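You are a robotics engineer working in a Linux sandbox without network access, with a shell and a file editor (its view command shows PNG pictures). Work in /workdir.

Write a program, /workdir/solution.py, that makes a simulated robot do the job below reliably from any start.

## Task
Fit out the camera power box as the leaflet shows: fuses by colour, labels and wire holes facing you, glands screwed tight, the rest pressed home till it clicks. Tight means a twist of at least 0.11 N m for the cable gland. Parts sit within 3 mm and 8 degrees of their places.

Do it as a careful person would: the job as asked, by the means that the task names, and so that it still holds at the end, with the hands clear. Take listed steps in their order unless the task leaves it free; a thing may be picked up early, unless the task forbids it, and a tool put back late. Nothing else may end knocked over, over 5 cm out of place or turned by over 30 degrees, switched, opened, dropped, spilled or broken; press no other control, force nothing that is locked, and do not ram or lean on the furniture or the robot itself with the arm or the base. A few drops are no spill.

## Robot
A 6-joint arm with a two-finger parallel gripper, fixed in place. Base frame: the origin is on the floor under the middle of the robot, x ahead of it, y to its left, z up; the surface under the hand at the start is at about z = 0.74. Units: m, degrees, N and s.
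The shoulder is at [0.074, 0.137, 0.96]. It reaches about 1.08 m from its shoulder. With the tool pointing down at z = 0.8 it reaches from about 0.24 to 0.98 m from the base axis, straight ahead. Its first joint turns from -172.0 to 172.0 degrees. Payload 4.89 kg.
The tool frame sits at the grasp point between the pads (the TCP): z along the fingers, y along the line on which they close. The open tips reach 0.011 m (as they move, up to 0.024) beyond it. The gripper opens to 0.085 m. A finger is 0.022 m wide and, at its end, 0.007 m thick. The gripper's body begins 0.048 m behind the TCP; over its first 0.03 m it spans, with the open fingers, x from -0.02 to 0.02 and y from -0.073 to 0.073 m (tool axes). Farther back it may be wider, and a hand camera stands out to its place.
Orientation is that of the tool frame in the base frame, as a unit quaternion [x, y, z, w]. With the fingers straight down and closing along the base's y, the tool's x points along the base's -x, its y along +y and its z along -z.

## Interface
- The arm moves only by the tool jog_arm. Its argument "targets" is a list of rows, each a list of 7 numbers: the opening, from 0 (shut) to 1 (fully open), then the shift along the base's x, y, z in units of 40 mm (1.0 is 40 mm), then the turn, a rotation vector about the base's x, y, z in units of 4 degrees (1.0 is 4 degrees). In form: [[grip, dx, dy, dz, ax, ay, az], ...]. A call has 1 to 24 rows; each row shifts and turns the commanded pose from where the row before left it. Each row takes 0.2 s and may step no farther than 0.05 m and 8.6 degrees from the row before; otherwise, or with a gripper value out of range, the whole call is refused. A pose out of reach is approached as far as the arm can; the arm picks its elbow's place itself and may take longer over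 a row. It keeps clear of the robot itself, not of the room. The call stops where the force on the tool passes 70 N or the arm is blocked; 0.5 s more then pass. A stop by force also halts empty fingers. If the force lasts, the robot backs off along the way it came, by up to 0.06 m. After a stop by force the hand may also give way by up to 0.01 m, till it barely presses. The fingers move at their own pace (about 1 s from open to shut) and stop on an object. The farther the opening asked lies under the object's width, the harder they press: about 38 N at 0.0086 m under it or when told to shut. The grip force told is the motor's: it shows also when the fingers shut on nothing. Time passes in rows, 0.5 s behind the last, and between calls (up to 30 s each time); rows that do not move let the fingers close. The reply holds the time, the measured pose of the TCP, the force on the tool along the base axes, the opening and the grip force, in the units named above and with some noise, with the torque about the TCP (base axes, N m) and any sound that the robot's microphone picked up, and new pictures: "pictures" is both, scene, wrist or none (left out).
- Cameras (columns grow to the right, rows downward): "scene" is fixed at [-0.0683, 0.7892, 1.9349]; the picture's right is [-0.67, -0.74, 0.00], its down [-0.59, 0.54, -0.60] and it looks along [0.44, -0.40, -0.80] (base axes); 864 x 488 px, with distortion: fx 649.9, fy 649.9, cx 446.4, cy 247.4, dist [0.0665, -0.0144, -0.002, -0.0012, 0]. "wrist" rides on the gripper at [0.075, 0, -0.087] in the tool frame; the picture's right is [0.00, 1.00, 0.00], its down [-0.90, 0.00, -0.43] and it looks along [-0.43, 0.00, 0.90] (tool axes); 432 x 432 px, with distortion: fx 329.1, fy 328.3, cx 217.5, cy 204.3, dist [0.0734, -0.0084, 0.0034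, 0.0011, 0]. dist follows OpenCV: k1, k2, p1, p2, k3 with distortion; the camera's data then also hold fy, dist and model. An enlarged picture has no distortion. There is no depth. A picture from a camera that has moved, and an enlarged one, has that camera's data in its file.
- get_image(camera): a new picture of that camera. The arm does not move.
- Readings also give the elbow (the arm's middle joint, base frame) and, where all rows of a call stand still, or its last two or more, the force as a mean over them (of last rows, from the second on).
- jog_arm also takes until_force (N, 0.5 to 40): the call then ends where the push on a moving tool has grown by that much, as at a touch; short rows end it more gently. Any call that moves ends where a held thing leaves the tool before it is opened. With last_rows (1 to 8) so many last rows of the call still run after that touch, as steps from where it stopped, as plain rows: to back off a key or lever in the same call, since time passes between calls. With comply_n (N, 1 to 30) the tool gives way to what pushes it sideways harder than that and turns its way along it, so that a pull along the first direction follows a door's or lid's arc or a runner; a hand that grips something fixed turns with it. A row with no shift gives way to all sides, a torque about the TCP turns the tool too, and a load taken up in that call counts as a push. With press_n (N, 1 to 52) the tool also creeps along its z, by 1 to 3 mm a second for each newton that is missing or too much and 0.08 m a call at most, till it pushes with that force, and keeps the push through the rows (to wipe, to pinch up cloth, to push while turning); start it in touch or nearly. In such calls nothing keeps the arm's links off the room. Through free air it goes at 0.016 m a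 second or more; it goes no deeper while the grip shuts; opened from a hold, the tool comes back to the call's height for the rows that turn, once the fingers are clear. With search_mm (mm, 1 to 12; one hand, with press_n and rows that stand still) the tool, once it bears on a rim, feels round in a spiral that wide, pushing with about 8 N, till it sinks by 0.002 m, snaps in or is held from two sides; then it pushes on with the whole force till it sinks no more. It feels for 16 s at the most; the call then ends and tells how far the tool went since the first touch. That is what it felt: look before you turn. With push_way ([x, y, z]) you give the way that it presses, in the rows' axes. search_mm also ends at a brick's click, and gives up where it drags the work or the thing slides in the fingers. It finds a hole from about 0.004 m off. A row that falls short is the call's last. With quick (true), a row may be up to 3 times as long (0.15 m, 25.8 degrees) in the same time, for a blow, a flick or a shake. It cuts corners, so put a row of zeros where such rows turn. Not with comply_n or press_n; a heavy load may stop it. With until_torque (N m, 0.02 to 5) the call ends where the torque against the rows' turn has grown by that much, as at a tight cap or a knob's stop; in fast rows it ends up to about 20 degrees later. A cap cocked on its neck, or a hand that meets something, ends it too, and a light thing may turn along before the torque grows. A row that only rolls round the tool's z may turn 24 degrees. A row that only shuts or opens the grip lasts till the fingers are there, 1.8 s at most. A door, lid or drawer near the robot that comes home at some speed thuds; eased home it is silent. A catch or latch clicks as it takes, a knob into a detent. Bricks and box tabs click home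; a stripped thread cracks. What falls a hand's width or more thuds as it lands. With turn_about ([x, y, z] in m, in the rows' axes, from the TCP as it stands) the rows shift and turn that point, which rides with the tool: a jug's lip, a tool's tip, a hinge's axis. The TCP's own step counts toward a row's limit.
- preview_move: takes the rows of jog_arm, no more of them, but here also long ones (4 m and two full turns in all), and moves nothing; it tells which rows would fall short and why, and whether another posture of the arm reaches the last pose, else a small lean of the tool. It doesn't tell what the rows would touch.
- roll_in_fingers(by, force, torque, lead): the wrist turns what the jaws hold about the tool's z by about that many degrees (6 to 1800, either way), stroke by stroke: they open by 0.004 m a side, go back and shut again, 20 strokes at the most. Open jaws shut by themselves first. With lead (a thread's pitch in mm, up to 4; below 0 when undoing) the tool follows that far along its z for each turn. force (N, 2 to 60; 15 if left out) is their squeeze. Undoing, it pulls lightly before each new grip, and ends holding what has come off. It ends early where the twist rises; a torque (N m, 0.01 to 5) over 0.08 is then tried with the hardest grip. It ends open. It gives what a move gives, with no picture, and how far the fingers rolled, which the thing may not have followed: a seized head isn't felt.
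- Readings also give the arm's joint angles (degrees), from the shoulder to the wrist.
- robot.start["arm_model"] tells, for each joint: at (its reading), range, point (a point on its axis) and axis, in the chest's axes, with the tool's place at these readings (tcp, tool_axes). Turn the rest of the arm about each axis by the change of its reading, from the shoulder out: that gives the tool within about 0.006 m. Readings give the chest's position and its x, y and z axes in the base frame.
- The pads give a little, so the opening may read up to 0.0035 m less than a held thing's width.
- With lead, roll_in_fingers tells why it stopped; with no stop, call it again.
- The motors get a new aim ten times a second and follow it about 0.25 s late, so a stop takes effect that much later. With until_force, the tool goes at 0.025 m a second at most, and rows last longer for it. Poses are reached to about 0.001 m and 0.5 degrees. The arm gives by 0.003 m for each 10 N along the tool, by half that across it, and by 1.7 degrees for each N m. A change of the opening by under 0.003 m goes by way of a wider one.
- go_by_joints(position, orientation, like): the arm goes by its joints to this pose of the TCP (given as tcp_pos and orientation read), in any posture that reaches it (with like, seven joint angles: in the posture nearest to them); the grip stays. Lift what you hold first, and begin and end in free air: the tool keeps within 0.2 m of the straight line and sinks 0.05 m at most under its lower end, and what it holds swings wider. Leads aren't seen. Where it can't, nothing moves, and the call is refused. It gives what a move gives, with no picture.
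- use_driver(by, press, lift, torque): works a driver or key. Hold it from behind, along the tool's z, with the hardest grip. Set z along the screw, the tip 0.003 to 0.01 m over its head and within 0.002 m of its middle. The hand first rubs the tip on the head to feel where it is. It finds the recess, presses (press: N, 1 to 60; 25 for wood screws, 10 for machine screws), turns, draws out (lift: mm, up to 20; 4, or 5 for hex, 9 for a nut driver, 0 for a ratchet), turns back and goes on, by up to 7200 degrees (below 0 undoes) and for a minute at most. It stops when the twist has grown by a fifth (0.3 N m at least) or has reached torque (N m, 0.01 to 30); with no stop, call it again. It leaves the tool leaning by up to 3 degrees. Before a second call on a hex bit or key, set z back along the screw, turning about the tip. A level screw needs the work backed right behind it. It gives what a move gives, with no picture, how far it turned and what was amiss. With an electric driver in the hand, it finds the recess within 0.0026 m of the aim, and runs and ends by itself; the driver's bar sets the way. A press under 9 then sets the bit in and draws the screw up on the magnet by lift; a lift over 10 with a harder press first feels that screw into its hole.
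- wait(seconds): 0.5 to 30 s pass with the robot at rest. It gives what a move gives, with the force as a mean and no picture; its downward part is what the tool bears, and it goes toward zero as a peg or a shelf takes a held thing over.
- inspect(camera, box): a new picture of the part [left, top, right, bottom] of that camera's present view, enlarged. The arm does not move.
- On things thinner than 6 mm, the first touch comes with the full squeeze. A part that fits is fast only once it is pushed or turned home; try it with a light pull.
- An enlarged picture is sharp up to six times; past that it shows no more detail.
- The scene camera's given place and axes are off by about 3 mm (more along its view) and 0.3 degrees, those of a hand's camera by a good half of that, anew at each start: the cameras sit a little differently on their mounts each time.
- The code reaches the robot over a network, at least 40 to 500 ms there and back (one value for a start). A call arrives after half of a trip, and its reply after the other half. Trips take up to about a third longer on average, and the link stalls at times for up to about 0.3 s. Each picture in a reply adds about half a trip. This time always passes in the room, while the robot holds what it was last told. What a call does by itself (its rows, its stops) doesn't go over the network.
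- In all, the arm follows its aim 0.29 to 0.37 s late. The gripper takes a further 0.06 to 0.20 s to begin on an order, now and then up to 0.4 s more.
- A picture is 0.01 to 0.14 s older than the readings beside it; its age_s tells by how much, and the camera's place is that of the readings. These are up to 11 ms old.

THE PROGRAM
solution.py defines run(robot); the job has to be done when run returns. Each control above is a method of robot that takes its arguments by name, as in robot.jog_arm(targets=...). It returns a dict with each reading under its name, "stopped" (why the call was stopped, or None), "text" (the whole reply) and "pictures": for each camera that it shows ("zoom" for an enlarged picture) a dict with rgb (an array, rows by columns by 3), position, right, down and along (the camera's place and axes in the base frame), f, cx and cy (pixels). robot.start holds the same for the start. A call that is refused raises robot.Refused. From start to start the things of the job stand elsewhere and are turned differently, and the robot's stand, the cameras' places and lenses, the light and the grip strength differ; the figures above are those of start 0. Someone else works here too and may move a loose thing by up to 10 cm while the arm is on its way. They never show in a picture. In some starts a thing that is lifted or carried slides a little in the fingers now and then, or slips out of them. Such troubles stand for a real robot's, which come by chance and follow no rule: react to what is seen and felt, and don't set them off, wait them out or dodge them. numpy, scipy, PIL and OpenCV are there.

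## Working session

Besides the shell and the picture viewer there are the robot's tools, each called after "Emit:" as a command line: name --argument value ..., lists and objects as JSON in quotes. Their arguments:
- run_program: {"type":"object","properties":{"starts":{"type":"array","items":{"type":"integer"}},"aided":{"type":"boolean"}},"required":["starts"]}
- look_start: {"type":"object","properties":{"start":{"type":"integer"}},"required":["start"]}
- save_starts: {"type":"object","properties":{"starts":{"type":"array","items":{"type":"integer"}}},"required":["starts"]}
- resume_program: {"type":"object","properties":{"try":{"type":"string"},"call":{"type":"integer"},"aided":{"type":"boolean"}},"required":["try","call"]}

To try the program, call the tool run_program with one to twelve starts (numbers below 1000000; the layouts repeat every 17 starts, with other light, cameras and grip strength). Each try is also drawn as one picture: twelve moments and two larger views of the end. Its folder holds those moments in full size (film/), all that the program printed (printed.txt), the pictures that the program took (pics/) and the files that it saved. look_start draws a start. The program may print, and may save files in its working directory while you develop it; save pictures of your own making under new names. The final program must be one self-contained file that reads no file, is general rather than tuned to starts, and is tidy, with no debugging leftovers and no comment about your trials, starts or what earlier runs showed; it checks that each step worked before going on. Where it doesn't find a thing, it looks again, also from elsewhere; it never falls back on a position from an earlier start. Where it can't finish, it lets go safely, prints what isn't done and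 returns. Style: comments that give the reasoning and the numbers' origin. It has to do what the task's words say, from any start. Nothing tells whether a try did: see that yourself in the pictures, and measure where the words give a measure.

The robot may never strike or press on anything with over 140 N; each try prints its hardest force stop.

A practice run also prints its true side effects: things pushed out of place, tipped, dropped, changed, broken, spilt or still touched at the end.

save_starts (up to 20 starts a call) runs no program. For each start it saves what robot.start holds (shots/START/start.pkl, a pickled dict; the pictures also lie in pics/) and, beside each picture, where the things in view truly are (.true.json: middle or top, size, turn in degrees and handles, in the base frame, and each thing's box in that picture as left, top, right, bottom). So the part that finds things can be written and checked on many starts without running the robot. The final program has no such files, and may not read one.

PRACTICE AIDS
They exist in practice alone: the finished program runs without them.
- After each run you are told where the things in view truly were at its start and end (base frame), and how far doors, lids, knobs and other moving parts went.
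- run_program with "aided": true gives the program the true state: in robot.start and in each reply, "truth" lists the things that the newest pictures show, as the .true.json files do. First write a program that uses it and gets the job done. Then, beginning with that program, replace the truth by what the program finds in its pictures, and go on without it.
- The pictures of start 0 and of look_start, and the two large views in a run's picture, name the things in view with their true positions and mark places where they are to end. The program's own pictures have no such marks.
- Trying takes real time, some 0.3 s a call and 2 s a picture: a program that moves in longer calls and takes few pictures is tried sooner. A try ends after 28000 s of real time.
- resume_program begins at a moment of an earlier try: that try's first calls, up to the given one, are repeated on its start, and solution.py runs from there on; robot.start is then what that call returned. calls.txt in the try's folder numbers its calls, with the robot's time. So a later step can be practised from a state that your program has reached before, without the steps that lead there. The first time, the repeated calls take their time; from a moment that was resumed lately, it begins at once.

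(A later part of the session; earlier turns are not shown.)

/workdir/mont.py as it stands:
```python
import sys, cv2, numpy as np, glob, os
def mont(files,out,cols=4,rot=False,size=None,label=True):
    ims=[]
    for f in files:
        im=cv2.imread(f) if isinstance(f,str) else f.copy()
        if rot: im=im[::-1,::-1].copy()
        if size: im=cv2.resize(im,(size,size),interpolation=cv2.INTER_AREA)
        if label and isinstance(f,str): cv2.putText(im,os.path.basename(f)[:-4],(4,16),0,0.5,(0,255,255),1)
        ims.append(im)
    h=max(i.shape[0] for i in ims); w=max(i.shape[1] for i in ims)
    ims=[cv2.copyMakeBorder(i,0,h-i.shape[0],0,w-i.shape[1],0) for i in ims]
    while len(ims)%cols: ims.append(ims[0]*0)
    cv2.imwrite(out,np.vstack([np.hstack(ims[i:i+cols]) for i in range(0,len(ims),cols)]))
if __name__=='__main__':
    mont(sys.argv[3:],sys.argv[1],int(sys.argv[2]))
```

```bash
cd /workdir; cat src/60_*; cat dev/t17.py
```

```text
# --------------------------------------------------------------- planning grips

PAD = 11 * MM          # half a finger's width
SKIM = 0.4 * MM        # how near a fingertip may come to anything


def play(kind):
    """How much wider than the part the fingers open."""
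    return (10 if kind.large else 5) * MM


def jaws(kind, width):
    """The room that the fingers need to close on that width."""
    return fingers(width + play(kind), width)


@lru_cache(maxsize=None)
def ways_to_hold(kind):
    """Poses of the tool in the part's frame, with the width held and a cost for a poor hold."""
    thin = kind in FUSES.values()
    closings = [turn(Z, a) @ X for a in range(0, 360, 30 if kind.round else 90)] + [Z, -Z] * thin
    holds, widths, costs = [], [], []
    for closing in closings:
        middle, half = kind.body[0], kind.body[4].copy()
        endways = abs(closing[2]) > 0.5           # from a fuse's head to the tips of its blades
        if endways:
            middle, half[2], half[0] = kind.shape.middle, kind.shape.middle[2], 7 * MM
        up = Y if endways else Z
        side = cross(closing, up)
        # A round part touches the pads along a line; a strip stands for it.
        width, wide = (2 * half[0], 4 * MM) if kind.round else (2 * abs(closing) @ half, abs(side) @ half)
        if width + play(kind) > OPEN:
            continue
        high, shares = abs(up) @ half, (np.arange(12) - 5.5) / 6
        face = grid(shares * wide, shares * high) @ np.array([side, up])
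        for tilt in range(-180, 180, 3 if thin else 5 if kind.large else 10):
            along = -turn(closing, tilt) @ up
            x = cross(closing, along)
            near = (face @ along).min()
            depths = np.arange(3 * MM, min(3 * MM - 2 * near, 31 * MM), (1 if thin else 2) * MM)
            offsets = grid(around(12 * MM, 1.5 * MM) if thin else around(0.7 * wide + 5 * MM, 4 * MM),
                           near + depths)
            touch = (ramp(PAD - abs(face @ x - offsets[:, :1]), -0.5 * MM, 0.5 * MM)
                     * ramp(offsets[:, 1:] - face @ along, -0.5 * MM, 0.5 * MM))
            area = touch.mean(1) * 4 * wide * high / MM ** 2
            good = area > (200 if kind.large else 14 if thin else 40)
            lopsided = abs(touch[good] @ (face @ side)) / touch[good].sum(1) / MM
            offsets = offsets[good]
            holds.append(pose(middle + (offsets - [0, tip(width)]) @ np.array([x, along]),
                              np.c_[x, closing, along]))
            widths.append(np.full(good.sum(), round(width, 5)))
            costs.append(40 / np.sqrt(area[good]) + (2 if kind.round else 0.3) * lopsided + 4 * endways
                         + 0.03 * (abs(offsets[:, 0]) + offsets[:, 1] - near) / MM)
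    return np.concatenate(holds), np.concatenate(widths), np.concatenate(costs)


Grip = namedtuple('Grip', 'cost hold width')
NO_GRIP = Grip(np.inf, None, None)
# A pose of a part with what stands round it (None: an empty table anywhere in
# reach), and the tool's lean, in degrees, that costs one point there.
Site = namedtuple('Site', 'frame obstacles lean')
Move = namedtuple('Move', 'cost grip target final')      # the cost is that of all moves to come
NO_MOVE = Move(np.inf, NO_GRIP, None, False)


class Planner:
    """Chooses how to grip a part, and where to set it down first if no grip fits both ends."""

    def __init__(self, arm, bench):
        self.arm, self.bench = arm, bench
        self.shunned = []        # poses of the tool at which something went wrong

    def site(self, part, frame, lean):
        """The slab that the part rests on is left out; the fingers may skim that."""
        lowest = apply(frame, part.kind.shape.corners)[:, 2].min()
        on_mat = lowest > self.bench.mat[2, 3] - 2.5 * MM
        return Site(frame, self.bench.obstacles(part)[2 if on_mat else 1:], lean)

    def trouble(self, tools, hand, obstacles):
        """A cost for each pose of the tool: infinite if out of reach or in collision."""
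        cost = np.full(len(tools), np.inf)
        able = self.arm.reaches(tools, 1) & self.arm.reaches(shifted(tools, 0.09 * Z), 1)
        tools = tools[able]
        gap = clearance(self.arm.bodies(tools, hand), obstacles, 3 * MM)
        cost[able] = (np.where(gap > SKIM, 3 * ramp(gap, 3 * MM, 0) ** 2, np.inf)
                      + 0.1 * abs(self.arm.stance(tools)[:, 5]))
        for tool in self.shunned:
            cost[able] += 3 * ((np.linalg.norm((tools - tool)[:, :3, 3], axis=1) < 8 * MM)
                               & (np.linalg.norm((tools - tool)[:, :3, :3], axis=(1, 2)) < 0.35))
        return cost

    def best_grip(self, kind, *sites, limit=np.inf):
        """The cheapest grip that suits all the sites; the costly checks are made last."""
        holds, widths, cost = ways_to_hold(kind)
        floors = [apply(site.frame, kind.shape.corners)[:, 2].min() + SKIM for site in sites]
        for site, floor in zip(sites, floors):
            x, y, z, height = (site.frame[2] @ holds).T
            lowest = height + tip(widths) * z - PAD * abs(x) - (widths / 2 + 8 * MM) * abs(y)
            cost = cost + np.where((z < -0.3) & (lowest > floor),
                                   (np.degrees(np.arccos(np.clip(-z, -1, 1))) / site.lean) ** 2, np.inf)
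        order, best = cost.argsort(), NO_GRIP
        for first in range(0, len(order), 200):
            batch = order[first:first + 200]
            if cost[batch[0]] >= min(best.cost, limit):
                break
            for width in np.unique(widths[batch]):
                chosen = batch[widths[batch] == width]
                for site, floor in zip(sites, floors):
                    chosen = chosen[bottom_of(placed(site.frame @ holds[chosen], HAND_BODY)) > floor]
                    if site.obstacles is not None:
                        cost[chosen] += self.trouble(site.frame @ holds[chosen], jaws(kind, width), site.obstacles)
                    chosen = chosen[cost[chosen] < min(best.cost, limit)]
                if len(chosen):
                    k = chosen[cost[chosen].argmin()]
                    best = Grip(cost[k], holds[k], width)
        return best

    @staticmethod
    def rest(kind, up):
        """The part on an empty table with that direction of it pointing up."""
        frame = pose(axes=righting(up)) @ pose(-kind.shape.middle)
        return Site(shifted(frame, -Z * apply(frame, kind.shape.corners)[:, 2].min()), None, 30)

    def rests(self, kind):
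        """The part on each face that will bear it; the best first."""
        ups = [Y, -Y] if kind in FUSES.values() else [Z] if kind.large else [Z, X, -X, Y, -Y]
        return [self.rest(kind, up) for up in ups]

    def plan(self, part, seat=None):
        """The next move toward the seat, or with no seat just out of the way."""
        kind, here = part.kind, self.site(part, part.frame, 30)
        # A gland is rolled about the tool's axis, so it must be held straight.
        seats = [] if seat is None else [
            self.site(part, seat @ pose(axes=turn(Z, a)), 3 if kind is GLAND else 12)
            for a in range(0, 360, 360 // min(kind.folds, 4))]

        def to_seat(site):
            best = NO_MOVE
            for end in seats:
                grip = self.best_grip(kind, site, end, limit=best.cost)
                best = best if grip is NO_GRIP else Move(grip.cost, grip, end.frame, True)
            return best

        direct = to_seat(here)
        if direct.cost < 10:        # no two grips together are cheaper
            return direct
        rests, detours = self.rests(kind), []
        onward = [to_seat(rest).grip for rest in rests]
        for rest, last in zip(rests, onward):
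            first = self.best_grip(kind, rest, here, limit=direct.cost)
            detours.append((first.cost + (last.cost if seats else 0) + 1, rest, first, last))
            if seats and rest is not rests[0] and first is not NO_GRIP:
                second = self.best_grip(kind, rest, rests[0])
                detours.append((first.cost + second.cost + onward[0].cost + 2, rest, first, second))
        for cost, rest, first, second in sorted(detours, key=lambda detour: detour[0]):
            spot = self.free_spot(part, rest, first, second) if cost < direct.cost else None
            if spot is not None:
                return Move(cost, first, spot, False)
        return direct

    def free_spot(self, part, rest, *grips):
        """The nearest clear, level place where the part can rest with room for the grips."""
        bench, mat, kind = self.bench, self.bench.mat, part.kind
        margin = kind.shape.radius / MM + 12
        spots = level_grid(mat, np.arange(-190, 211, 20), around(540, 20), 0).reshape(-1, 3)
        spots[:, 2] = bench.ground(spots)
        spots = spots[within(TABLE, mat, spots, margin + 30) & ~within(BOX, bench.box, spots)
                      & (within(MAT, mat, spots, margin - 8) | ~within(MAT, mat, spots, -margin))]
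        obstacles = np.vstack([bench.obstacles(part)[2:], bench.cloths])
        room = placed(pose(spots), cuboids(span(0, 0, 2 * margin, 2 * margin, 1, 60)))
        spots = spots[clearance(room, obstacles) > 0]
        spots = spots[(np.linalg.norm(spots - part.middle, axis=1)
                       + np.linalg.norm(spots - bench.box[:3, 3], axis=1)).argsort()]
        yaws = np.array([turn(Z, yaw) for yaw in range(0, 360, 30)])
        for first in range(0, len(spots), 30):
            frames = (pose(spots[first:first + 30, None], yaws) @ rest.frame).reshape(-1, 4, 4)
            on_table = ~within(MAT, mat, frames[:, :3, 3])
            cost = np.linspace(0, 0.3, len(frames))
            for grip in grips:
                if grip is not NO_GRIP:
                    tools, hand = frames @ grip.hold, jaws(kind, grip.width)
                    cost += self.trouble(tools, hand, obstacles)
                    cost[on_table] += self.trouble(tools[on_table], hand, bench.obstacles()[1:2])
            if cost.min() < 1.5:
                return frames[cost.argmin()]
        return None

    def blockers(self, part):
        """The loose parts without which there would be a grip on this one."""
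        here = self.site(part, part.frame, 30)
        slabs = len(self.bench.obstacles(part)) - len(here.obstacles)
        return [other for other in self.bench.loose()
                if 0 < np.linalg.norm(other.middle - part.middle) < 0.05 + other.kind.shape.radius
                and self.best_grip(part.kind, here._replace(
                    obstacles=self.bench.obstacles(part, other)[slabs:])) is not NO_GRIP]

    def shove(self, part):
        """A push with the flat of a finger that leaves the part where it can be gripped.

        Gives the opening, the tool's first pose and the way that it goes.
        """
        kind, middle, options = part.kind, part.middle, []
        obstacles = self.site(part, part.frame, 30).obstacles
        yaw, tilt, flip, aside, length = np.hsplit(grid(
            np.arange(0, 360, 7.5), (0, -25, 25, -42, 42, -53, 53), (90, -90),
            around(6 * MM, 6 * MM), (18 * MM, 32 * MM)), 5)
        turns = [Rotation.from_rotvec(v, degrees=True).as_matrix() for v in (yaw * Z, tilt * X, flip * Z)]
        axes, ways = turns[0] @ turns[1] @ turns[2] @ DOWN, turns[0][..., 0]
        pushes, shares = ways * length, (0.25, 0.5, 0.75, 1)
        rear = ((part.corners - middle) @ ways.T).min(0)[:, None] - 2.5 * MM
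        # The part may brush past things, but should not be driven into them.
        jam = np.min([clearance(placed(shifted(part.frame, share * pushes + MM * Z), kind.shape.boxes),
                                obstacles, 0.0) for share in shares], 0)
        base = ((tilt / 30) ** 2 + 0.1 * abs(aside) / MM).ravel() - 2 * jam / MM
        base[(jam < -2.5 * MM) | ~within(TABLE, self.bench.mat, middle + pushes, 25)] = np.inf
        for opening, flat in ((0, 7.5 * MM), (0.05, -0.025), (OPEN, -OPEN / 2)):
            hand = fingers(opening)
            tips = middle + ways * (rear - flat) + cross(Z, ways) * aside
            tips[:, 2] = part.corners[:, 2].min() + 1 * MM + PAD * abs(axes[:, 2, 0])
            tools = pose(tips - tip(opening) * axes[..., 2], axes)
            cost = base + self.trouble(tools, hand, np.vstack([obstacles, part.boxes]))
            cost += np.max([self.trouble(shifted(tools, share * pushes), hand, obstacles)
                            for share in shares], 0)
            options += [(cost[k], opening, tools[k], k) for k in np.flatnonzero(cost < np.inf)]
        options.sort(key=lambda option: option[0])
        level = min(part.frame[:3, :3].T, key=lambda axis: abs(axis[2]))
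        for _, opening, tool, k in options[:40]:
            # Pushed by a flat, the part squares up to it.
            square = (yaw[k, 0] - np.degrees(np.arctan2(level[1], level[0])) + 45) % 90 - 45
            end = shifted(turned_about(middle, turn(Z, square)) @ part.frame, pushes[k] - 4 * MM * ways[k])
            if self.best_grip(kind, self.site(part, end, 30)) is not NO_GRIP:
                return opening, tool, pushes[k]
        if not options:
            raise Setback(f'the fingers cannot get at the {kind.name}')
        return *options[0][1:3], pushes[options[0][3]]


from ov import *
ims=[]
for s in (5,6,10):
    o,b,arm=state(f'../runs/007_start{s}'); f=Fitter.__new__(Fitter); f.bench=b; f.planner=pl=Planner(arm,b)
    for st in leaflet([FUSES[c] for c in 'pink purple red orange purple'.split()]):
        if not b.loose(st.kind): continue
        t=time.time(); part,m=f.choose(st)
        if part.kind is not st.kind: print(s,'blocker',part.kind.name,m.cost); part.frame=m.target; part,m=f.choose(st)
        if m is NO_MOVE:
            op,tool,push=pl.shove(part); print(s,part.kind.name,op,angle(tool[:3,2],-Z),push/MM,time.time()-t)
            ims.append(topview(b,part.middle,extra=[placed(tool,fingers(op)[:2]),placed(shifted(tool,push),fingers(op)[:2])]))
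        part.frame=f.seat_of(st); part.seated=True
mont(ims,'../v/a.png',3)
```

```bash
cd /workdir; cat src/70_* src/80_*
```

```text
# ------------------------------------------------------------- handling parts

class Handler:
    """Picks parts up, carries them and sets them down, checking each by eye."""

    def __init__(self, robot):
        self.pilot = Pilot(robot)
        self.scout = Scout(self.pilot)
        self.bench = self.scout.bench
        self.planner = Planner(self.pilot.arm, self.bench)
        self.held = None         # the gripped part's pose in the tool's frame
        self.origin = None       # the pose that it was picked from

    def look_at(self, part):
        return self.scout.look(part.middle, part.kind.shape.radius + 8 * MM, part)

    def recheck(self, part, views):
        """Takes one more picture of a lying part and corrects its pose by all so far."""
        views.append(self.look_at(part))
        frame = refine(part.kind.shape, part.frame, views, (2, 1.5, 1, 0.6),
                       belief(part.frame, (1, 1, 0.3), (0.7, 0.7, 4)))
        edges, paint = agreement(part.kind, frame, views[-1:])
        log('recheck', part, views[-1], frame, edges, paint)
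        if 2 * edges + paint < 1.6:        # the hand's shadow dulls the paint, so edges count double
            raise Setback(f'the {part.kind.name} is not where it was')
        part.frame = frame

    def pick(self, part, grip):
        pilot, name, views = self.pilot, part.kind.name, []
        pilot.opening = grip.width + play(part.kind)
        tool = part.frame @ grip.hold
        way = free_way(tool)
        pilot.travel(pilot.above(tool, way))
        self.recheck(part, views)
        self.planner.shunned.append(tool)          # till the grip has proved good
        hover = part.corners[:, 2].max() + 3 * MM - bottom_of(placed(tool, fingers(grip.width)[:2]))
        for height in (hover, 0):
            tool = shifted(part.frame @ grip.hold, way * height / way[2])
            if not pilot.feel(tool):
                pilot.settle(tool)
            elif np.linalg.norm((tool - pilot.tool)[:3, 3]) > 2 * MM:
                raise Setback(f'the fingers met something on their way to the {name}')
            self.recheck(part, views)
        pilot.grip(grip.width - 11 * MM)           # the full squeeze comes 8.6 mm under the width
        if abs(pilot.width - grip.width) > 2 * MM:
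            raise Setback(f'the fingers did not close squarely on the {name}')
        # Closing centres the part and squares it to the pads; the rest of its pose stays.
        self.origin, self.held = part.frame, inverse(grip.hold)
        off = apply(inverse(pilot.tool), part.middle) - apply(self.held, part.kind.shape.middle)
        self.held = shifted(self.held, off * [1, 0, 1])
        pilot.load = placed(self.held, part.kind.shape.boxes)
        pilot.rise()
        self.check_hold(part)
        self.planner.shunned.pop()

    def check_hold(self, part):
        """Measures how the part sits in the fingers: it can slide and turn in the pads' plane."""
        pilot, kind, axes = self.pilot, part.kind, self.pilot.tool[:3, :3]
        part.frame = pilot.tool @ self.held
        if not pilot.holding:
            raise Setback(f'the {kind.name} has slipped out of the fingers')
        view = self.look_at(part)
        # The pads mirror the part, so its edges beside them are left out.
        view.blockers = np.vstack([view.blockers, placed(self.bench.box, CASE), placed(
            pilot.tool, fingers(pilot.width, max(pilot.width - 3 * MM, 0.7 * pilot.width))[:2])])

        def fitted(slide, twist, trust):
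            start = shifted(turned_about(part.middle, turn(axes[:, 1], twist)) @ part.frame, slide)
            frame = refine(kind.shape, start, [view], (1.5, 1.2, 0.8, 0.5),
                           belief(start, (trust, 0.15, trust), (0.2, 5 * trust, 0.2), axes))
            return agreement(kind, frame, [view])[0], frame

        edges, frame = fitted(np.zeros(3), 0, 0.3)
        if edges < 0.65 or np.linalg.norm(apply(frame, kind.shape.middle) - part.middle) > 0.7 * MM:
            log('hold?', part, view, frame, edges)
            for x, z, twist in grid(around(3, 3), around(6, 3), around(12, 12)):
                other, slid = fitted(axes @ [x, 0, z] * MM, twist, 1.0)
                other -= 0.04 + 0.004 * np.linalg.norm(apply(slid, kind.shape.middle) - part.middle) / MM
                if other > edges:
                    edges, frame = other, slid
        log('hold', part, view, frame, edges)
        if edges < 0.4:
            raise Setback(f'the {kind.name} has shifted too far in the fingers')
        part.frame, self.held = frame, inverse(pilot.tool) @ frame
        pilot.load = placed(self.held, kind.shape.boxes)

    def lower(self, part, frame, *heights):
        """Brings the part down over a pose in stages; each makes up for the last one's error."""
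        for height in heights:
            if self.pilot.feel(shifted(frame, height * Z) @ inverse(self.held)):
                raise Setback(f'the {part.kind.name} met something on its way down')
            self.check_hold(part)

    def carry(self, part, frame):
        self.pilot.travel(self.pilot.above(frame @ inverse(self.held)))
        self.check_hold(part)

    def let_go(self, part):
        pilot = self.pilot
        part.frame = pilot.tool @ self.held
        pilot.grip(pilot.width + play(part.kind))
        self.held, pilot.load = None, cuboids()

    def set_down(self, part, frame):
        self.carry(part, frame)
        self.lower(part, frame, 5 * MM)
        self.pilot.press(shifted(frame, -2 * MM * Z) @ inverse(self.held), 2)
        self.let_go(part)
        self.pilot.rise()

    def shove(self, part):
        pilot = self.pilot
        pilot.opening, tool, push = self.planner.shove(part)
        self.planner.shunned.append(tool)          # a second shove should be another one
        pilot.travel(pilot.above(tool))
        for height in (part.corners[:, 2].max() - part.corners[:, 2].min() + 5 * MM, 0):
            if pilot.feel(shifted(tool, height * Z)):
                raise Setback(f'the finger met something beside the {part.kind.name}')
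            pilot.settle(shifted(tool, height * Z))
        pilot.feel(shifted(tool, push), 8, 3 * MM)
        part.frame = shifted(part.frame, (pilot.tool - tool)[:3, 3] - 3 * MM * unit(push))
        pilot.follow([shifted(pilot.tool, -2 * MM * unit(push))])
        pilot.rise()

    def free_hand(self, part):
        """After a setback: sets down what is still held, by feel, and draws the hand back."""
        pilot = self.pilot
        if self.held is not None and pilot.holding:
            pilot.rise()
            spot = self.planner.free_spot(part, self.planner.rest(part.kind, self.origin[2, :3]),
                                          Grip(0, inverse(self.held), pilot.width))
            tool = (self.origin if spot is None else spot) @ inverse(self.held)
            self.planner.shunned.append(tool)
            with suppress(Setback):
                pilot.travel(pilot.above(tool))
            tool = shifted(pilot.tool, (tool - pilot.tool)[2, 3] * Z)
            if pilot.holding and not pilot.feel(shifted(tool, 15 * MM * Z), 3):
                pilot.press(shifted(tool, -5 * MM * Z), 2)
        if self.held is not None:
            self.let_go(part)
        elif pilot.holding:
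            pilot.grip(pilot.width + play(part.kind))
        pilot.rise()


# -------------------------------------------------------------------- the job

TWIST = 0.17      # N m: the 0.11 asked for, and three times the noise of the wrist's reading

# A part, its seat in the box, how deep it goes in (mm) and the push that takes it home (N).
Step = namedtuple('Step', 'kind seat depth push')


def leaflet(fuse_kinds):
    """The steps in their order. Each push is a third more than the part's catch was felt to need."""
    # The fuses go in from the left, so that the leaning hand is over empty sockets.
    return ([Step(GLAND, (BOSS_X, y, 15), 6.5, 5) for y in BOSS_YS]
            + [Step(kind, (FUSE_X, y, 14.7), 6.5, 16) for kind, y in zip(fuse_kinds, COLUMNS)][::-1]
            + [Step(COVER, (FUSE_X, COLUMNS[2], BOARD_TOP), 4, 16)]
            + [Step(TERMINAL, (TERMINAL_X, y, 10.5), 6.8, 8) for y in COLUMNS[::-1]]
            + [Step(RELAY, (MODULE_X, y, 10.2), 6.8, 19) for y in RELAY_YS[::-1]]
            + [Step(SURGE, (MODULE_X, SURGE_Y, 10.2), 6.8, 19), Step(BATTERY, (*TRAY, 6), 18.4, 16),
               Step(RED_CAP, (POST, 0, 52), 7.5, 12), Step(GREY_CAP, (-POST, 0, 52), 7.5, 12)])


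class Fitter(Handler):
    """Takes the leaflet's steps."""

    def seat_of(self, step):
        """The caps' seats are given in the battery's frame, which has 1 mm of play in its tray."""
        base = self.bench.box
        if step.kind in (RED_CAP, GREY_CAP):
            base = next(part.frame for part in self.bench.parts if part.kind is BATTERY and part.seated)
        return base @ pose(np.array(step.seat) * MM)

    def choose(self, step):
        """The part that is easiest to fit and its next move; failing that, one that is in its way."""
        seat = self.seat_of(step)
        plans = [(part, self.planner.plan(part, seat)) for part in self.bench.loose(step.kind)]
        if all(move is NO_MOVE for _, move in plans):
            plans += [(other, self.planner.plan(other))
                      for part, _ in plans for other in self.planner.blockers(part)]
        return min(plans, key=lambda plan: plan[1].cost)

    def take(self, step):
        """Works at one step till its part is home; False if it cannot be done."""
        for _ in range(14):
            for again in (1, 2, 3):
                if not self.bench.loose(step.kind):
                    self.scout.survey(again)
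            if not self.bench.loose(step.kind):
                return False
            part, move = self.choose(step)
            log('MOVE', part.kind.name, move.final, *(() if move is NO_MOVE else (round(move.cost, 1), angle((part.frame @ move.grip.hold)[:3, 2], -Z).round(), angle((move.target @ move.grip.hold)[:3, 2], -Z).round(), move.grip.hold[:3, 3] / MM)))
            try:
                if move is NO_MOVE:
                    self.shove(part)
                else:
                    self.pick(part, move.grip)
                    if move.final:
                        self.fit(part, move.target, step)
                        return True
                    self.set_down(part, move.target)
            except Setback as setback:
                log('SETBACK', setback)
                self.free_hand(part)
                self.scout.track_box(self.seat_of(step)[:3, 3])
            self.scout.find_again(part)
        return False

    def fit(self, part, seat, step):
        pilot, kind = self.pilot, part.kind
        self.carry(part, seat)
        self.enter(part, seat, step)
        self.let_go(part)
        home = self.screw(seat) if kind is GLAND else pilot.clicked
        pilot.rise()
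        # A weak grip slides before the catch gives; the fingertips then finish the push.
        for force in (25, 40, None):
            proud = self.inspect(part, step)
            log('PROUD', kind.name, proud and round(proud / MM, 1), home, pilot.sounds)
            if kind is GLAND:
                if not home or (proud or 0) > 2.5 * MM:
                    raise Setback('the gland did not screw down')
                break
            if home:
                break
            if proud is None:
                raise Setback(f'the {kind.name} does not stand in its place')
            if proud < 1.2 * MM and (kind is BATTERY or force is None):
                break
            if force is None:
                raise Setback(f'the {kind.name} will not go home')
            self.press_home(part, force)
            home = pilot.clicked
        part.seated = True

    def enter(self, part, seat, step):
        """Presses the held part into its mouth; where it lands on the rim, feels round for it."""
        pilot, depth = self.pilot, step.depth * MM
        self.lower(part, seat, max(depth + 15 * MM, 30 * MM * (part.kind is COVER)))
        for search in (0, 2, 4):
            self.lower(part, seat, depth + 4 * MM)
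            pilot.settle(shifted(seat, (depth + 2.5 * MM) * Z) @ inverse(self.held))
            pilot.sounds = ''
            log('AT', apply(inverse(pose(seat[:3, 3])), (pilot.tool @ self.held)[:3, 3]) / MM)
            pilot.press(seat @ inverse(self.held), 2 if search else step.push)
            if search:
                pilot.jog([pilot.row()] * 4, press_n=step.push, search_mm=search, push_way=[0, 0, -1])
                pilot.relax()
            log('PRESSED', search, apply(inverse(pose(seat[:3, 3])), (pilot.tool @ self.held)[:3, 3]) / MM, pilot.sounds)
            if pilot.clicked:
                return
            self.check_hold(part)
            if part.frame[2, 3] - seat[2, 3] < depth - 1.2 * MM:
                return
        raise Setback(f'the {part.kind.name} does not go into its place')

    def screw(self, seat):
        """Centres the open fingers on the gland and screws it in (M16: three turns of 1.5 mm)."""
        pilot = self.pilot
        pilot.grip(32 * MM)
        tool = pose([*seat[:2, 3], pilot.tool[2, 3]], turn(Z, pilot.heading()) @ DOWN)
        pilot.follow([tool])
        pilot.settle(tool)
        for _ in range(3):
            stop = pilot.call('roll_in_fingers', by=1440, lead=1.5, torque=TWIST)['stopped'] or ''
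            pilot.opening = pilot.width
            if 'torque asked' in stop:
                return True
        return False

    def inspect(self, part, step):
        """How far the part stands proud of its seat, by two pictures; None if it is not there."""
        kind = part.kind
        part.frame = pose(self.seat_of(step)[:3, 3], righting(part.frame[:3, 2]) @ part.frame[:3, :3])
        views = [self.look_at(part)]
        self.scout.track_box(part.middle)
        views.append(self.look_at(part))
        for view in views:
            view.blockers = np.vstack([view.blockers, placed(self.bench.box, CASE)])
        seat = self.seat_of(step)
        starts = [shifted(seat, height * MM * Z) for height in np.arange(0, min(step.depth, 7), 3)]
        frames = [refine(kind.shape, start, views, (2, 1.5, 1, 0.6), belief(start, (1, 1, 2), (1, 1, 2)))
                  for start in starts]
        frame = max(frames, key=lambda frame: merit_of(kind, frame, views))
        edges, paint = agreement(kind, frame, views)
        off = frame[:3, 3] - seat[:3, 3]
        log('seated', part, views[-1], frame, edges, paint)
        log('SEATED', kind.name, step.seat[1], off / MM, turn_between(seat, frame), round(edges, 2), round(paint, 2), round(merit_of(kind, frame, views) - merit_of(kind, frame @ pose(axes=turn(Z, 180)), views), 3))
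        if 2 * edges + paint < 1.4 or np.hypot(*off[:2]) > 3 * MM or kind.apart(frame, seat) > 8:
            part.frame = seat
            return None
        part.frame = frame
        return off[2]

    def press_home(self, part, force):
        """Presses on the part's top with the shut fingertips."""
        pilot = self.pilot
        pilot.grip(0)
        top = np.r_[part.middle[:2], part.corners[:, 2].max()]
        tool = pose(top + tip(0) * Z, DOWN)
        pilot.travel(pilot.above(shifted(tool, 8 * MM * Z)))
        if not pilot.feel(shifted(tool, 3 * MM * Z)):
            pilot.settle(shifted(tool, 3 * MM * Z))
            pilot.press(shifted(tool, -6 * MM * Z), force)
        pilot.rise()


def run(robot):
    try:
        fitter = Fitter(robot)
    except Setback as setback:
        print(f'Nothing is fitted: {setback}.')
        return
    steps = leaflet(fitter.scout.fuse_kinds)
    with suppress(Setback):
        fitter.scout.survey()
        log('SURVEY done', fitter)
        while steps and fitter.take(steps[0]):
            steps.pop(0)
    fitter.pilot.opening = OPEN
    fitter.pilot.rise()
    print('Not fitted: ' + ', '.join(step.kind.name for step in steps) if steps else 'The box is fitted out.')
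```

```bash
cd /workdir; cat src/50_* src/55_*; cat dev/devlog.py dev/lg.sh dev/ed.py dev/ov.py
```

```text
# ---------------------------------------------------------- getting around

GIVE = 0.45 * MM       # how far the aim must sink for each newton pressed, as measured


def free_way(tool):
    """The steepest way up that keeps in the plane of the pads."""
    closing = tool[:3, 1]
    return unit(Z - closing * closing[2])


class Pilot(Hand):
    """Brings the hand from place to place above the bench."""

    def __init__(self, robot):
        super().__init__(robot)
        self.bench, self.load = None, cuboids()

    def room(self, tools, enough=15 * MM):
        bodies = self.arm.bodies(tools, np.vstack([fingers(max(self.width, self.opening)), self.load]))
        return clearance(bodies, self.bench.travel_obstacles(), enough)

    def route(self, goal):
        """Poses one row apart that lead to the goal, lifted and drawn in as far as needed."""
        ends = self.arm.stance(np.array([self.tool, goal]))
        needed = np.minimum(self.room(np.array([self.tool, goal])), 0)
        for lift, draw in sorted(grid([0, 0.02, 0.05, 0.1, 0.2, 0.3], [0, 0.08, 0.2]), key=sum):
            vias = ends + [0, -draw, lift, 0, 0, 0]
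            stretch = self.arm.upper + self.arm.fore - 5 * MM
            vias[:, 1] = np.clip(vias[:, 1], np.minimum(ends[:, 1], 0.3),
                                 np.sqrt(stretch ** 2 - vias[:, 2] ** 2))
            tools = self.arm.tool(np.vstack([np.linspace(ends[0], vias[0], 10),
                                             np.linspace(*vias, 60), np.linspace(vias[1], ends[1], 10)]))
            if (self.room(tools) > np.repeat([needed[0], 0, needed[1]], [10, 60, 10]) - 2 * MM).all():
                turns = Rotation.from_matrix(tools[:, :3, :3])
                rows = np.r_[0, np.cumsum(1e-9 + np.maximum(
                    np.linalg.norm(np.diff(tools[:, :3, 3], axis=0), axis=1) / 0.044,
                    np.degrees((turns[1:] * turns[:-1].inv()).magnitude()) / 8.2))]
                stops = np.linspace(0, rows[-1], int(rows[-1]) + 2)[1:]
                places = np.array([np.interp(stops, rows, v) for v in tools[:, :3, 3].T]).T
                return list(pose(places, Slerp(rows, turns)(stops).as_matrix()))
        raise Setback('there is no free way for the hand')

    def travel(self, goal):
        if not self.follow(self.route(goal)):
            raise Setback('the arm stopped on its way')

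    def vantages(self, point, distance, pixels, yaw, pitch=0, stubborn=1.0, dislike=None):
        """Poses of one orientation that show the point at each of the pixels.

        They keep as near to the yaw and pitch as the arm's reach allows, and as
        the cost that `dislike` puts on places of the lens.
        """
        leans = grid(around(48, 8), around(48, 8), around(180, 30)[1:])
        axes = (Rotation.from_rotvec(leans * [1, 1, 0], degrees=True)
                * Rotation.from_rotvec((leans + yaw) * Z, degrees=True)).as_matrix()
        tools = np.stack([self.aimed(point, distance, axes @ turn(Y, pitch) @ DOWN, pixel)
                          for pixel in pixels], 1)
        cost = np.hypot(*leans[:, :2].T) + stubborn * abs(leans[:, 2])
        if dislike:
            cost += sum(dislike(eyes) for eyes in np.swapaxes((tools @ self.mount)[..., :3, 3], 0, 1))
        tools = tools[cost.argsort()]
        for group in tools[self.arm.reaches(tools, 1).all(1)]:
            if self.room(group).min() > 0:
                return sorted(group, key=lambda tool: np.linalg.norm((tool - self.tool)[:3, 3]))
        raise Setback('the camera cannot be brought there')

    def heading(self):
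        """The tool's turn about the vertical."""
        return np.degrees(np.arctan2(-self.tool[0, 1], self.tool[1, 1]))

    def above(self, tool, way=Z):
        """The pose from which the tool comes straight in: hand and load clear of every part."""
        bodies = self.arm.bodies(tool, np.vstack([fingers(min(self.width, self.opening)), self.load]))
        lift = self.bench.point(0, 0, CEILING + 5)[2] - bottom_of(bodies)
        return shifted(tool, way * max(lift, 0) / way[2])

    def feel(self, tool, force=5.0, stride=5 * MM):
        """Goes straight to the pose, but stops at a touch; True if it touched."""
        return not self.follow([tool], stride, until_force=force)

    def press(self, tool, force):
        """Presses down on the pose with that force, at 5 mm a second, and eases off again."""
        self.feel(shifted(tool, -Z * (force * GIVE + 2 * MM)), force, 1 * MM)
        self.relax()

    def relax(self):
        """Takes the load off the arm, which would spring forward when the fingers open."""
        for _ in range(3):
            if self.force[2] > 2.5:
                self.follow([shifted(self.tool, Z * GIVE * (self.force[2] - 1))])

    def rise(self):
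        """Draws back gently for 12 mm, then up to the height of travel."""
        way = free_way(self.tool)
        goal = self.above(self.tool, way)
        if goal[2, 3] > self.tool[2, 3] + 2 * MM:
            self.follow([shifted(self.tool, way * step * MM) for step in (2, 6, 12)] + [goal], 0.02)


# --------------------------------------------------- finding the box and parts

LABELS = (-52, COLUMNS[2], BOARD_TOP)      # the middle of the board's two rows of labels


class Scout:
    """Looks for the box and the parts, and keeps the bench's record of them."""

    def __init__(self, pilot):
        self.pilot, self.fuse_kinds = pilot, []
        if not any(box is not None and self.calibrate(box) for box in map(rough_box, self.overviews())):
            raise Setback('the box was not found')
        self.bench = pilot.bench
        self.stock = {**STOCK, **Counter(self.fuse_kinds)}

    def overviews(self):
        """The first pictures, then more from on high with the arm swung to either side."""
        pilot = self.pilot
        yield from map(View, pilot.robot.start['pictures'].values())
        for swing in (0, 0.5, -0.5, 1.0):
            high = np.array([swing, 0.35, 0.4, 0, 0, 0])
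            pilot.follow(pilot.arm.tool(np.linspace(pilot.arm.stance(pilot.tool), high, 12)))
            for camera in ('wrist', 'scene'):
                yield View(pilot.robot.get_image(camera=camera)['pictures'][camera])

    def calibrate(self, box):
        """Looks at the board's labels from all round; False if the box is not there."""
        pilot, views, boxes = self.pilot, [], []
        bench = pilot.bench = Bench(box)
        # A pure shift tells the camera's roll from the box's turn, turns tell its
        # offsets from the box's, and near and far views tell its offsets from its tilt.
        for yaw, pitch, column, distance in (
                (0, 0, 100, 0.27), (0, 0, 332, 0.27), (80, 0, 216, 0.2), (0, 24, 216, 0.2),
                (0, -22, 216, 0.22), (-80, 0, 216, 0.2), (0, 10, 216, 0.48)):
            middle = bench.point(*LABELS)
            pilot.travel(pilot.vantages(middle, distance, [(column, 125)], yaw, pitch)[0])
            view = pilot.look(middle, (76 if views else 95) * MM)
            box = locate_labels(view, bench.box, 1 if views else 8)
            if box is not None:
                bench.box, bench.mat, views, boxes = box, box, views + [view], boxes + [box]
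        if len(views) < 5:
            return False
        pilot.correction, bench.box, misfit = calibrate(views, boxes)
        bench.mat = bench.box
        # The mat round the box is the white by which colours are judged.
        wide = pilot.look(window=(0, 0, 432, 432))
        mat = level_grid(bench.box, [-145, -130, -115, 115, 130], around(200, 10), 0).reshape(-1, 3)
        pilot.white = np.median(wide.sample(wide.rgb, mat[None, wide.shows(mat)])[0], 0)
        for view in views:
            view.frame, view.white = view.given @ pilot.correction, pilot.white
        labels = [level_grid(bench.box, LABEL_X + around(4, 1), y + around(9, 1), BOARD_TOP)
                  for y in COLUMNS]
        self.fuse_kinds = [max(FUSES.values(), key=lambda kind: sum(
            view.sample(view.paint(kind.paint), label).mean() for view in views)) for label in labels]
        return misfit < 0.3 * MM

    def track_box(self, point):
        """Looks at the labels, and the point, from the front; follows the box if it has moved."""
        pilot, bench = self.pilot, self.bench
        pilot.opening, box = OPEN, bench.box
        for distance, swing, reach in ((0.3, 2, 10), (0.5, 40, 110), (0.3, 3, 10)):
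            middle = apply(box, np.array(LABELS) * MM)
            pilot.travel(pilot.vantages((2 * middle + point) / 3, distance, [(216, 165)], 0)[0])
            view = self.look(middle, (70 + reach) * MM)
            found = locate_labels(view, box, swing, reach)
            if found is not None and reach == 10:
                box = refine(board_marks(), found, [view], (1.5, 0.8), resting(found))
                log('box', distance, (box - bench.box)[:3, 3] / MM, turn_between(bench.box, box)[2].round(2))
                moved = abs(placed(box, WALLS) - placed(bench.box, WALLS))[:, 0].max()
                if moved > 0.6 * MM:          # less is within the error of one picture
                    for part in bench.parts:
                        if part.seated:
                            part.frame = box @ inverse(bench.box) @ part.frame
                    bench.box = box
                return
            log('box lost', distance, found is None)
            box = box if found is None else found

    def missing(self, kind):
        return self.stock[kind] - sum(part.kind is kind for part in self.bench.parts)

    def screens(self, *but):
        """What may stand between the lens and a part."""
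        return np.vstack([placed(self.bench.box, WALLS)]
                         + [part.boxes for part in self.bench.parts if part not in but])

    def look(self, point, radius, *but):
        view = self.pilot.look(point, radius)
        view.blockers = np.vstack([view.hand, self.screens(*but)])
        return view

    def scan(self, points, yaw=0, distance=0.45):
        """Two wide pictures from above each point: the halves of the view beyond the fingers."""
        pilot, views = self.pilot, []
        pilot.opening = OPEN
        for point in points:
            with suppress(Setback):
                pilot.travel(pilot.vantages(point, distance, [(216, 117)], yaw, 10)[0])
                views += [pilot.look(window=(left, 0, left + 235, 235)) for left in (0, 197)]
        return views

    def survey(self, again=0):
        """Scans the whole bench; when repeated, from other places."""
        ys = np.array([-390, -130, 130, 390] if again % 2 == 0 else [-500, -260, 0, 260, 500])
        points = apply(self.bench.mat, np.vstack([grid([-120], ys, [0]), grid([110], -ys, [0])]) * MM)
        views = self.scan(points, (0, 30, -30)[again % 3])
        self.bench.cloths = cloths(views, self.bench)
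        self.take_stock(views, 0.45 - 0.08 * min(again, 2))

    def take_stock(self, views, least):
        """Forgets parts that are gone, then measures blots stronger than `least` till none is missing."""
        for part in self.bench.loose():
            shown = [view for view in views if view.shows(part.corners).all()
                     and not behind(part.middle[None], view.eye, self.screens(part))[0]]
            if shown and max(agreement(part.kind, part.frame, [view])[1] for view in shown) < 0.5:
                self.bench.parts.remove(part)
        for kind in self.stock:
            tried = []
            for strength, place, eye in sightings(kind, views, self.bench) if self.missing(kind) > 0 else ():
                if strength < least or self.missing(kind) <= 0 or len(tried) > self.stock[kind] + 3:
                    break
                known = np.vstack([cuboids()] + [part.boxes for part in self.bench.parts])
                if not (behind(place[None] - 0.01 * (eye - place), eye, known)[0]
                        or any(np.linalg.norm(place - other) < kind.shape.radius for other in tried)):
                    tried.append(place)
                    with suppress(Setback):
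                        self.measure(kind, place)

    def find_again(self, part):
        """Looks for a part where it was last known, then round there, then everywhere."""
        kind, point = part.kind, part.middle
        self.bench.parts.remove(part)
        point[2] = min(point[2], self.bench.ground(point) + 25 * MM)
        with suppress(Setback):
            self.measure(kind, point, [part.frame])
        if self.missing(kind) > 0:
            self.take_stock(self.scan([point - 0.06 * X, point + 0.06 * X]), 0.4)
        if self.missing(kind) > 0:
            self.survey(1)

    def measure(self, kind, point, guesses=()):
        """Finds the part near the point from pairs of slanting views, and puts it on record."""
        pilot, radius, views, fits = self.pilot, kind.shape.radius, [], []
        pilot.opening = OPEN
        distance, column = (0.34, 105) if kind.large else (0.26, 60)
        # Glare can make one fuse look like another, and the red cap shares a fuse's colour.
        alike = [RED_CAP, *FUSES.values()]
        kinds = [other for other in alike if other in self.stock] if kind in alike else [kind]

        def dislike(eyes):
            """Views that something blocks, and views that have been had."""
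            samples = point + grid([-0.4, 0.4], [-0.4, 0.4], [0]) * radius
            return (sum(12 * behind(eyes, sample, self.screens()) for sample in samples)
                    + sum(ramp(angle(eyes - point, view.eye - point), 30, 0) * 30 for view in views))

        for _ in range(3):
            for tool in pilot.vantages(point, distance, [(column, 175), (432 - column, 175)],
                                       pilot.heading(), stubborn=0.1, dislike=dislike):
                pilot.travel(tool)
                views.append(self.look(point, 1.3 * radius + 14 * MM))
            fits = sorted([(*fit, other) for other in kinds for fit in identify(
                other, views, point, self.bench, guesses if other is kind else ())],
                key=lambda fit: -fit[0])
            if not fits or fits[0][0] < 0.5:
                return None
            merit, frame, kind = fits[0]
            point, guesses = apply(frame, kind.shape.middle), [frame]
            rival = max([m for m, f, other in fits if other is not kind or kind.apart(f, frame) > 25],
                        default=0)
            log('measure', kind.name, len(views), round(merit, 2), round(merit - rival, 2), apply(inverse(self.bench.box), point) / MM, round(angle(frame[:3, 2], Z)))
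            if merit > 0.78 and merit - rival > 0.035:
                break
        if merit < 0.68:
            return None
        part = Part(kind, self.settled(kind, frame, views))
        self.bench.parts = [other for other in self.bench.parts if other.seated
                            or np.linalg.norm(other.middle - point) > 6 * MM] + [part]
        return part

    def settled(self, kind, frame, views):
        """A part that lies all but flat on the ground lies quite flat."""
        shape = kind.shape
        if kind.folds == 12:        # a cap's roll is free: make its x axis level
            frame = frame @ pose(axes=turn(Z, np.degrees(np.arctan2(-frame[2, 0], frame[2, 1]))))
        up = max(np.vstack([frame[:3, :3].T, -frame[:3, :3].T]), key=lambda axis: axis[2])
        corners = apply(frame, shape.corners)
        if (angle(up, Z) < (1.5 if kind.large else 4.5)
                and (corners[:, 2] - self.bench.ground(corners)).min() < 2 * MM):
            frame = turned_about(apply(frame, shape.middle), righting(up)) @ frame
            frame = refine(shape, frame, views, (1, 0.7), belief(frame, (5, 5, 5), (0.01, 0.01, 10)))
        return frame




# dev: log() that writes to the try's log and keeps overlays
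import sys,pickle,os,traceback,re,time; sys.path.insert(0,'/workdir/dev'); from rec import Rec
np.set_printoptions(precision=2,suppress=True,linewidth=200)
class D: robot=None; h=None; n=0; start=int((re.findall(r'start(\d+)',os.getcwd()) or [0])[-1])
def dump(name):
    p=D.pilot; b=p.bench
    pickle.dump(dict(box=b.box,mat=b.mat,corr=p.correction,white=p.white,parts=[(q.kind.name,q.frame) for q in b.parts],seated=[q.seated for q in b.parts],n=D.robot.n,cloths=b.cloths),open(name,'wb'))
def log(*a):
    if a[0]=='SURVEY done':
        D.h=a[1]; sc=D.h.scout; dump('state.pkl'); a=(a[0],{k.name:sc.missing(k) for k in sc.stock if sc.missing(k)})
    if a[0]=='MOVE': os.makedirs('st',exist_ok=True); dump(f'st/{D.robot.n}.pkl'); a=(*a,f'#{D.robot.n}')
    if a[0]=='SETBACK': a=(*a,f'#{D.robot.n}')
    if len(a)>2 and isinstance(a[2],View):
        tag,part,view,frame=a[:4]; D.n+=1; tool=D.pilot.tool
        im=np.uint8(view.rgb)[:,:,::-1].copy(); p,_,c=part.kind.shape.seen_edges(apply(inverse(frame),view.eye)); p=apply(frame,p)
        for (u,v) in view.project(p[view.shows(p)]): cv2.circle(im,(int(round(u*8)),int(round(v*8))),8,(0,255,255),-1,cv2.LINE_AA,3)
        os.makedirs('ov',exist_ok=True); cv2.imwrite(f'ov/{D.robot.n:04d}_{tag.strip("?")}.jpg',im)
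        pickle.dump((tag,D.robot.n,part.kind.name,part.frame,frame,tool,view.blockers),open('fits.pkl','ab'))
        d=(apply(frame,part.kind.shape.middle)-part.middle)@tool[:3,:3]/MM
        a=(tag,part.kind.name,f'#{D.robot.n}','d',d,'r',turn_between(part.frame,frame)@tool[:3,:3],np.array(a[4:]))
    D.robot.log(*a)
_pi=Pilot.__init__
def _init(s,robot): D.pilot=s; _pi(s,robot)
Pilot.__init__=_init
_run=run
def run(robot):
    D.robot=Rec(robot); t=time.process_time()
    try: _run(D.robot)
    except Exception: log(traceback.format_exc()); print('CRASH',traceback.format_exc()[-200:])
    log('END cpu',round(time.process_time()-t))
#!/bin/bash
# lg.sh RUN START [from-pattern] : the log from a pattern on, shortened
sed -n "/${3:-SURVEY done}/,\$p" /workdir/runs/$1_start$2/log.txt | sed -e "s/jog_arm //; s/'rows': /r/; s/'d': //; s/'until_force': /uf/; s/, / /g; s/  */ /g"
def sub(path,*pairs):
    path='/workdir/src/'+[f for f in __import__('os').listdir('/workdir/src') if path in f][0]
    s=open(path).read()
    for a,b in zip(pairs[::2],pairs[1::2]):
        if isinstance(a,tuple):
            i=s.index(a[0]); j=s.index(a[1],i) if a[1] else len(s); s=s[:i]+b+s[j:]
        else:
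            assert s.count(a)==1,(path,a,s.count(a)); s=s.replace(a,b)
    open(path,'w').write(s)
from core import *
import pickle,sys,time
sys.path.insert(0,'/workdir')
from mont import mont
np.set_printoptions(precision=2,suppress=True,linewidth=200)
def overlay(view,items,scale=1,gain=1.0):
    im=np.clip(view.rgb*gain,0,255).astype(np.uint8)[:,:,::-1].copy()
    if scale!=1: im=cv2.resize(im,None,fx=scale,fy=scale,interpolation=cv2.INTER_CUBIC)
    for k,(shape,frame) in enumerate(items):
        p,_,c=shape.seen_edges(apply(inverse(frame),view.eye)); p=apply(frame,p); ok=view.shows(p)
        for (u,v),o in zip((view.project(p)+.5)*scale-.5,ok):
            if o and abs(u)<5000 and abs(v)<5000: cv2.circle(im,(int(round(u*8)),int(round(v*8))),8,[(0,255,255),(255,0,255),(255,255,0)][k%3],-1,cv2.LINE_AA,3)
    return im
import glob
def dataset(s):
    o=pickle.load(open(glob.glob(f'/workdir/runs/00[56]_start{s}/out.pkl')[0],'rb'))
    o['views']=[View(p,o['corr'],h) for p,h in o['survey']]
    o['closeups']=[(t,[View(p,o['corr'],h) for p,h in vs]) for t,vs in o['close']]
    mat=apply(o['box'],grid([-130,-115,115,130],np.arange(-150,151,10),[0])*MM)
    w=np.median(np.vstack([v.sample(v.rgb,mat[None])[0][v.shows(mat)] for v in o['views']]),0); o['white']=w
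    for v in o['views']+[v for t,vs in o['closeups'] for v in vs]: v.white=np.float32(w)
    return o
STARTS=(0,1,2,3,4,5,6,7,8,9,10,12,15)

COL=dict(purple=(200,0,130),pink=(200,150,255),red=(0,0,255),orange=(0,128,255),yellow=(0,255,255),green=(0,200,0),blue=(255,60,0),black=(90,90,90),grey=(255,255,200))
def paints(v): return np.uint8(np.clip(sum(v.paint(n)[...,None]*c for n,c in COL.items()),0,255))
KIND={'standby battery':BATTERY,'green terminal block':TERMINAL,'plug-in relay':RELAY,'surge guard':SURGE,'fuse cover':COVER,'red terminal cap':RED_CAP,'grey terminal cap':GREY_CAP,'cable gland':GLAND,**{c+' blade fuse':k for c,k in FUSES.items()}}
def differs(kind,a,b):
    if kind.round: return angle(a[:3,2],b[:3,2])
    return min(np.linalg.norm(turn_between(a,b@pose(axes=turn(Z,360/kind.folds*k)))) for k in range(kind.folds))
BYNAME={k.name:k for k in [*STOCK,*FUSES.values()]}
def topview(b,centre,half=60,px=400,extra=()):
    im=np.full((px,px,3),255,np.uint8); inv=inverse(b.box); c=apply(inv,centre)
    def draw(boxes,col):
        for bx in boxes:
            P=apply(inv,bx[0]+(grid([-1,1],[-1,1],[-1,1])*bx[4])@bx[1:4])-c
            cv2.polylines(im,[cv2.convexHull(np.int32(np.clip(px/2-P[:,[1,0]]/MM*px/2/half,-9000,9000)))],True,col,1,cv2.LINE_AA)
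    draw(b.obstacles(*b.parts),(150,150,150))
    for p in b.parts: draw(p.boxes,COL.get(p.kind.paint,(0,0,0)))
    for e in extra: draw(e,(0,0,0))
    return im
def state(path,name='state.pkl'):
    o=pickle.load(open(path+'/'+name,'rb')); b=Bench(o['box']); b.cloths=o['cloths']; b.parts=[Part(BYNAME[n],f) for n,f in o['parts']]
    b.mat=o.get('mat',b.box)
    for q,v in zip(b.parts,o.get('seated',[])): q.seated=v
    return o,b,Arm(pickle.load(open(path+'/rec.pkl','rb'))[2])
```

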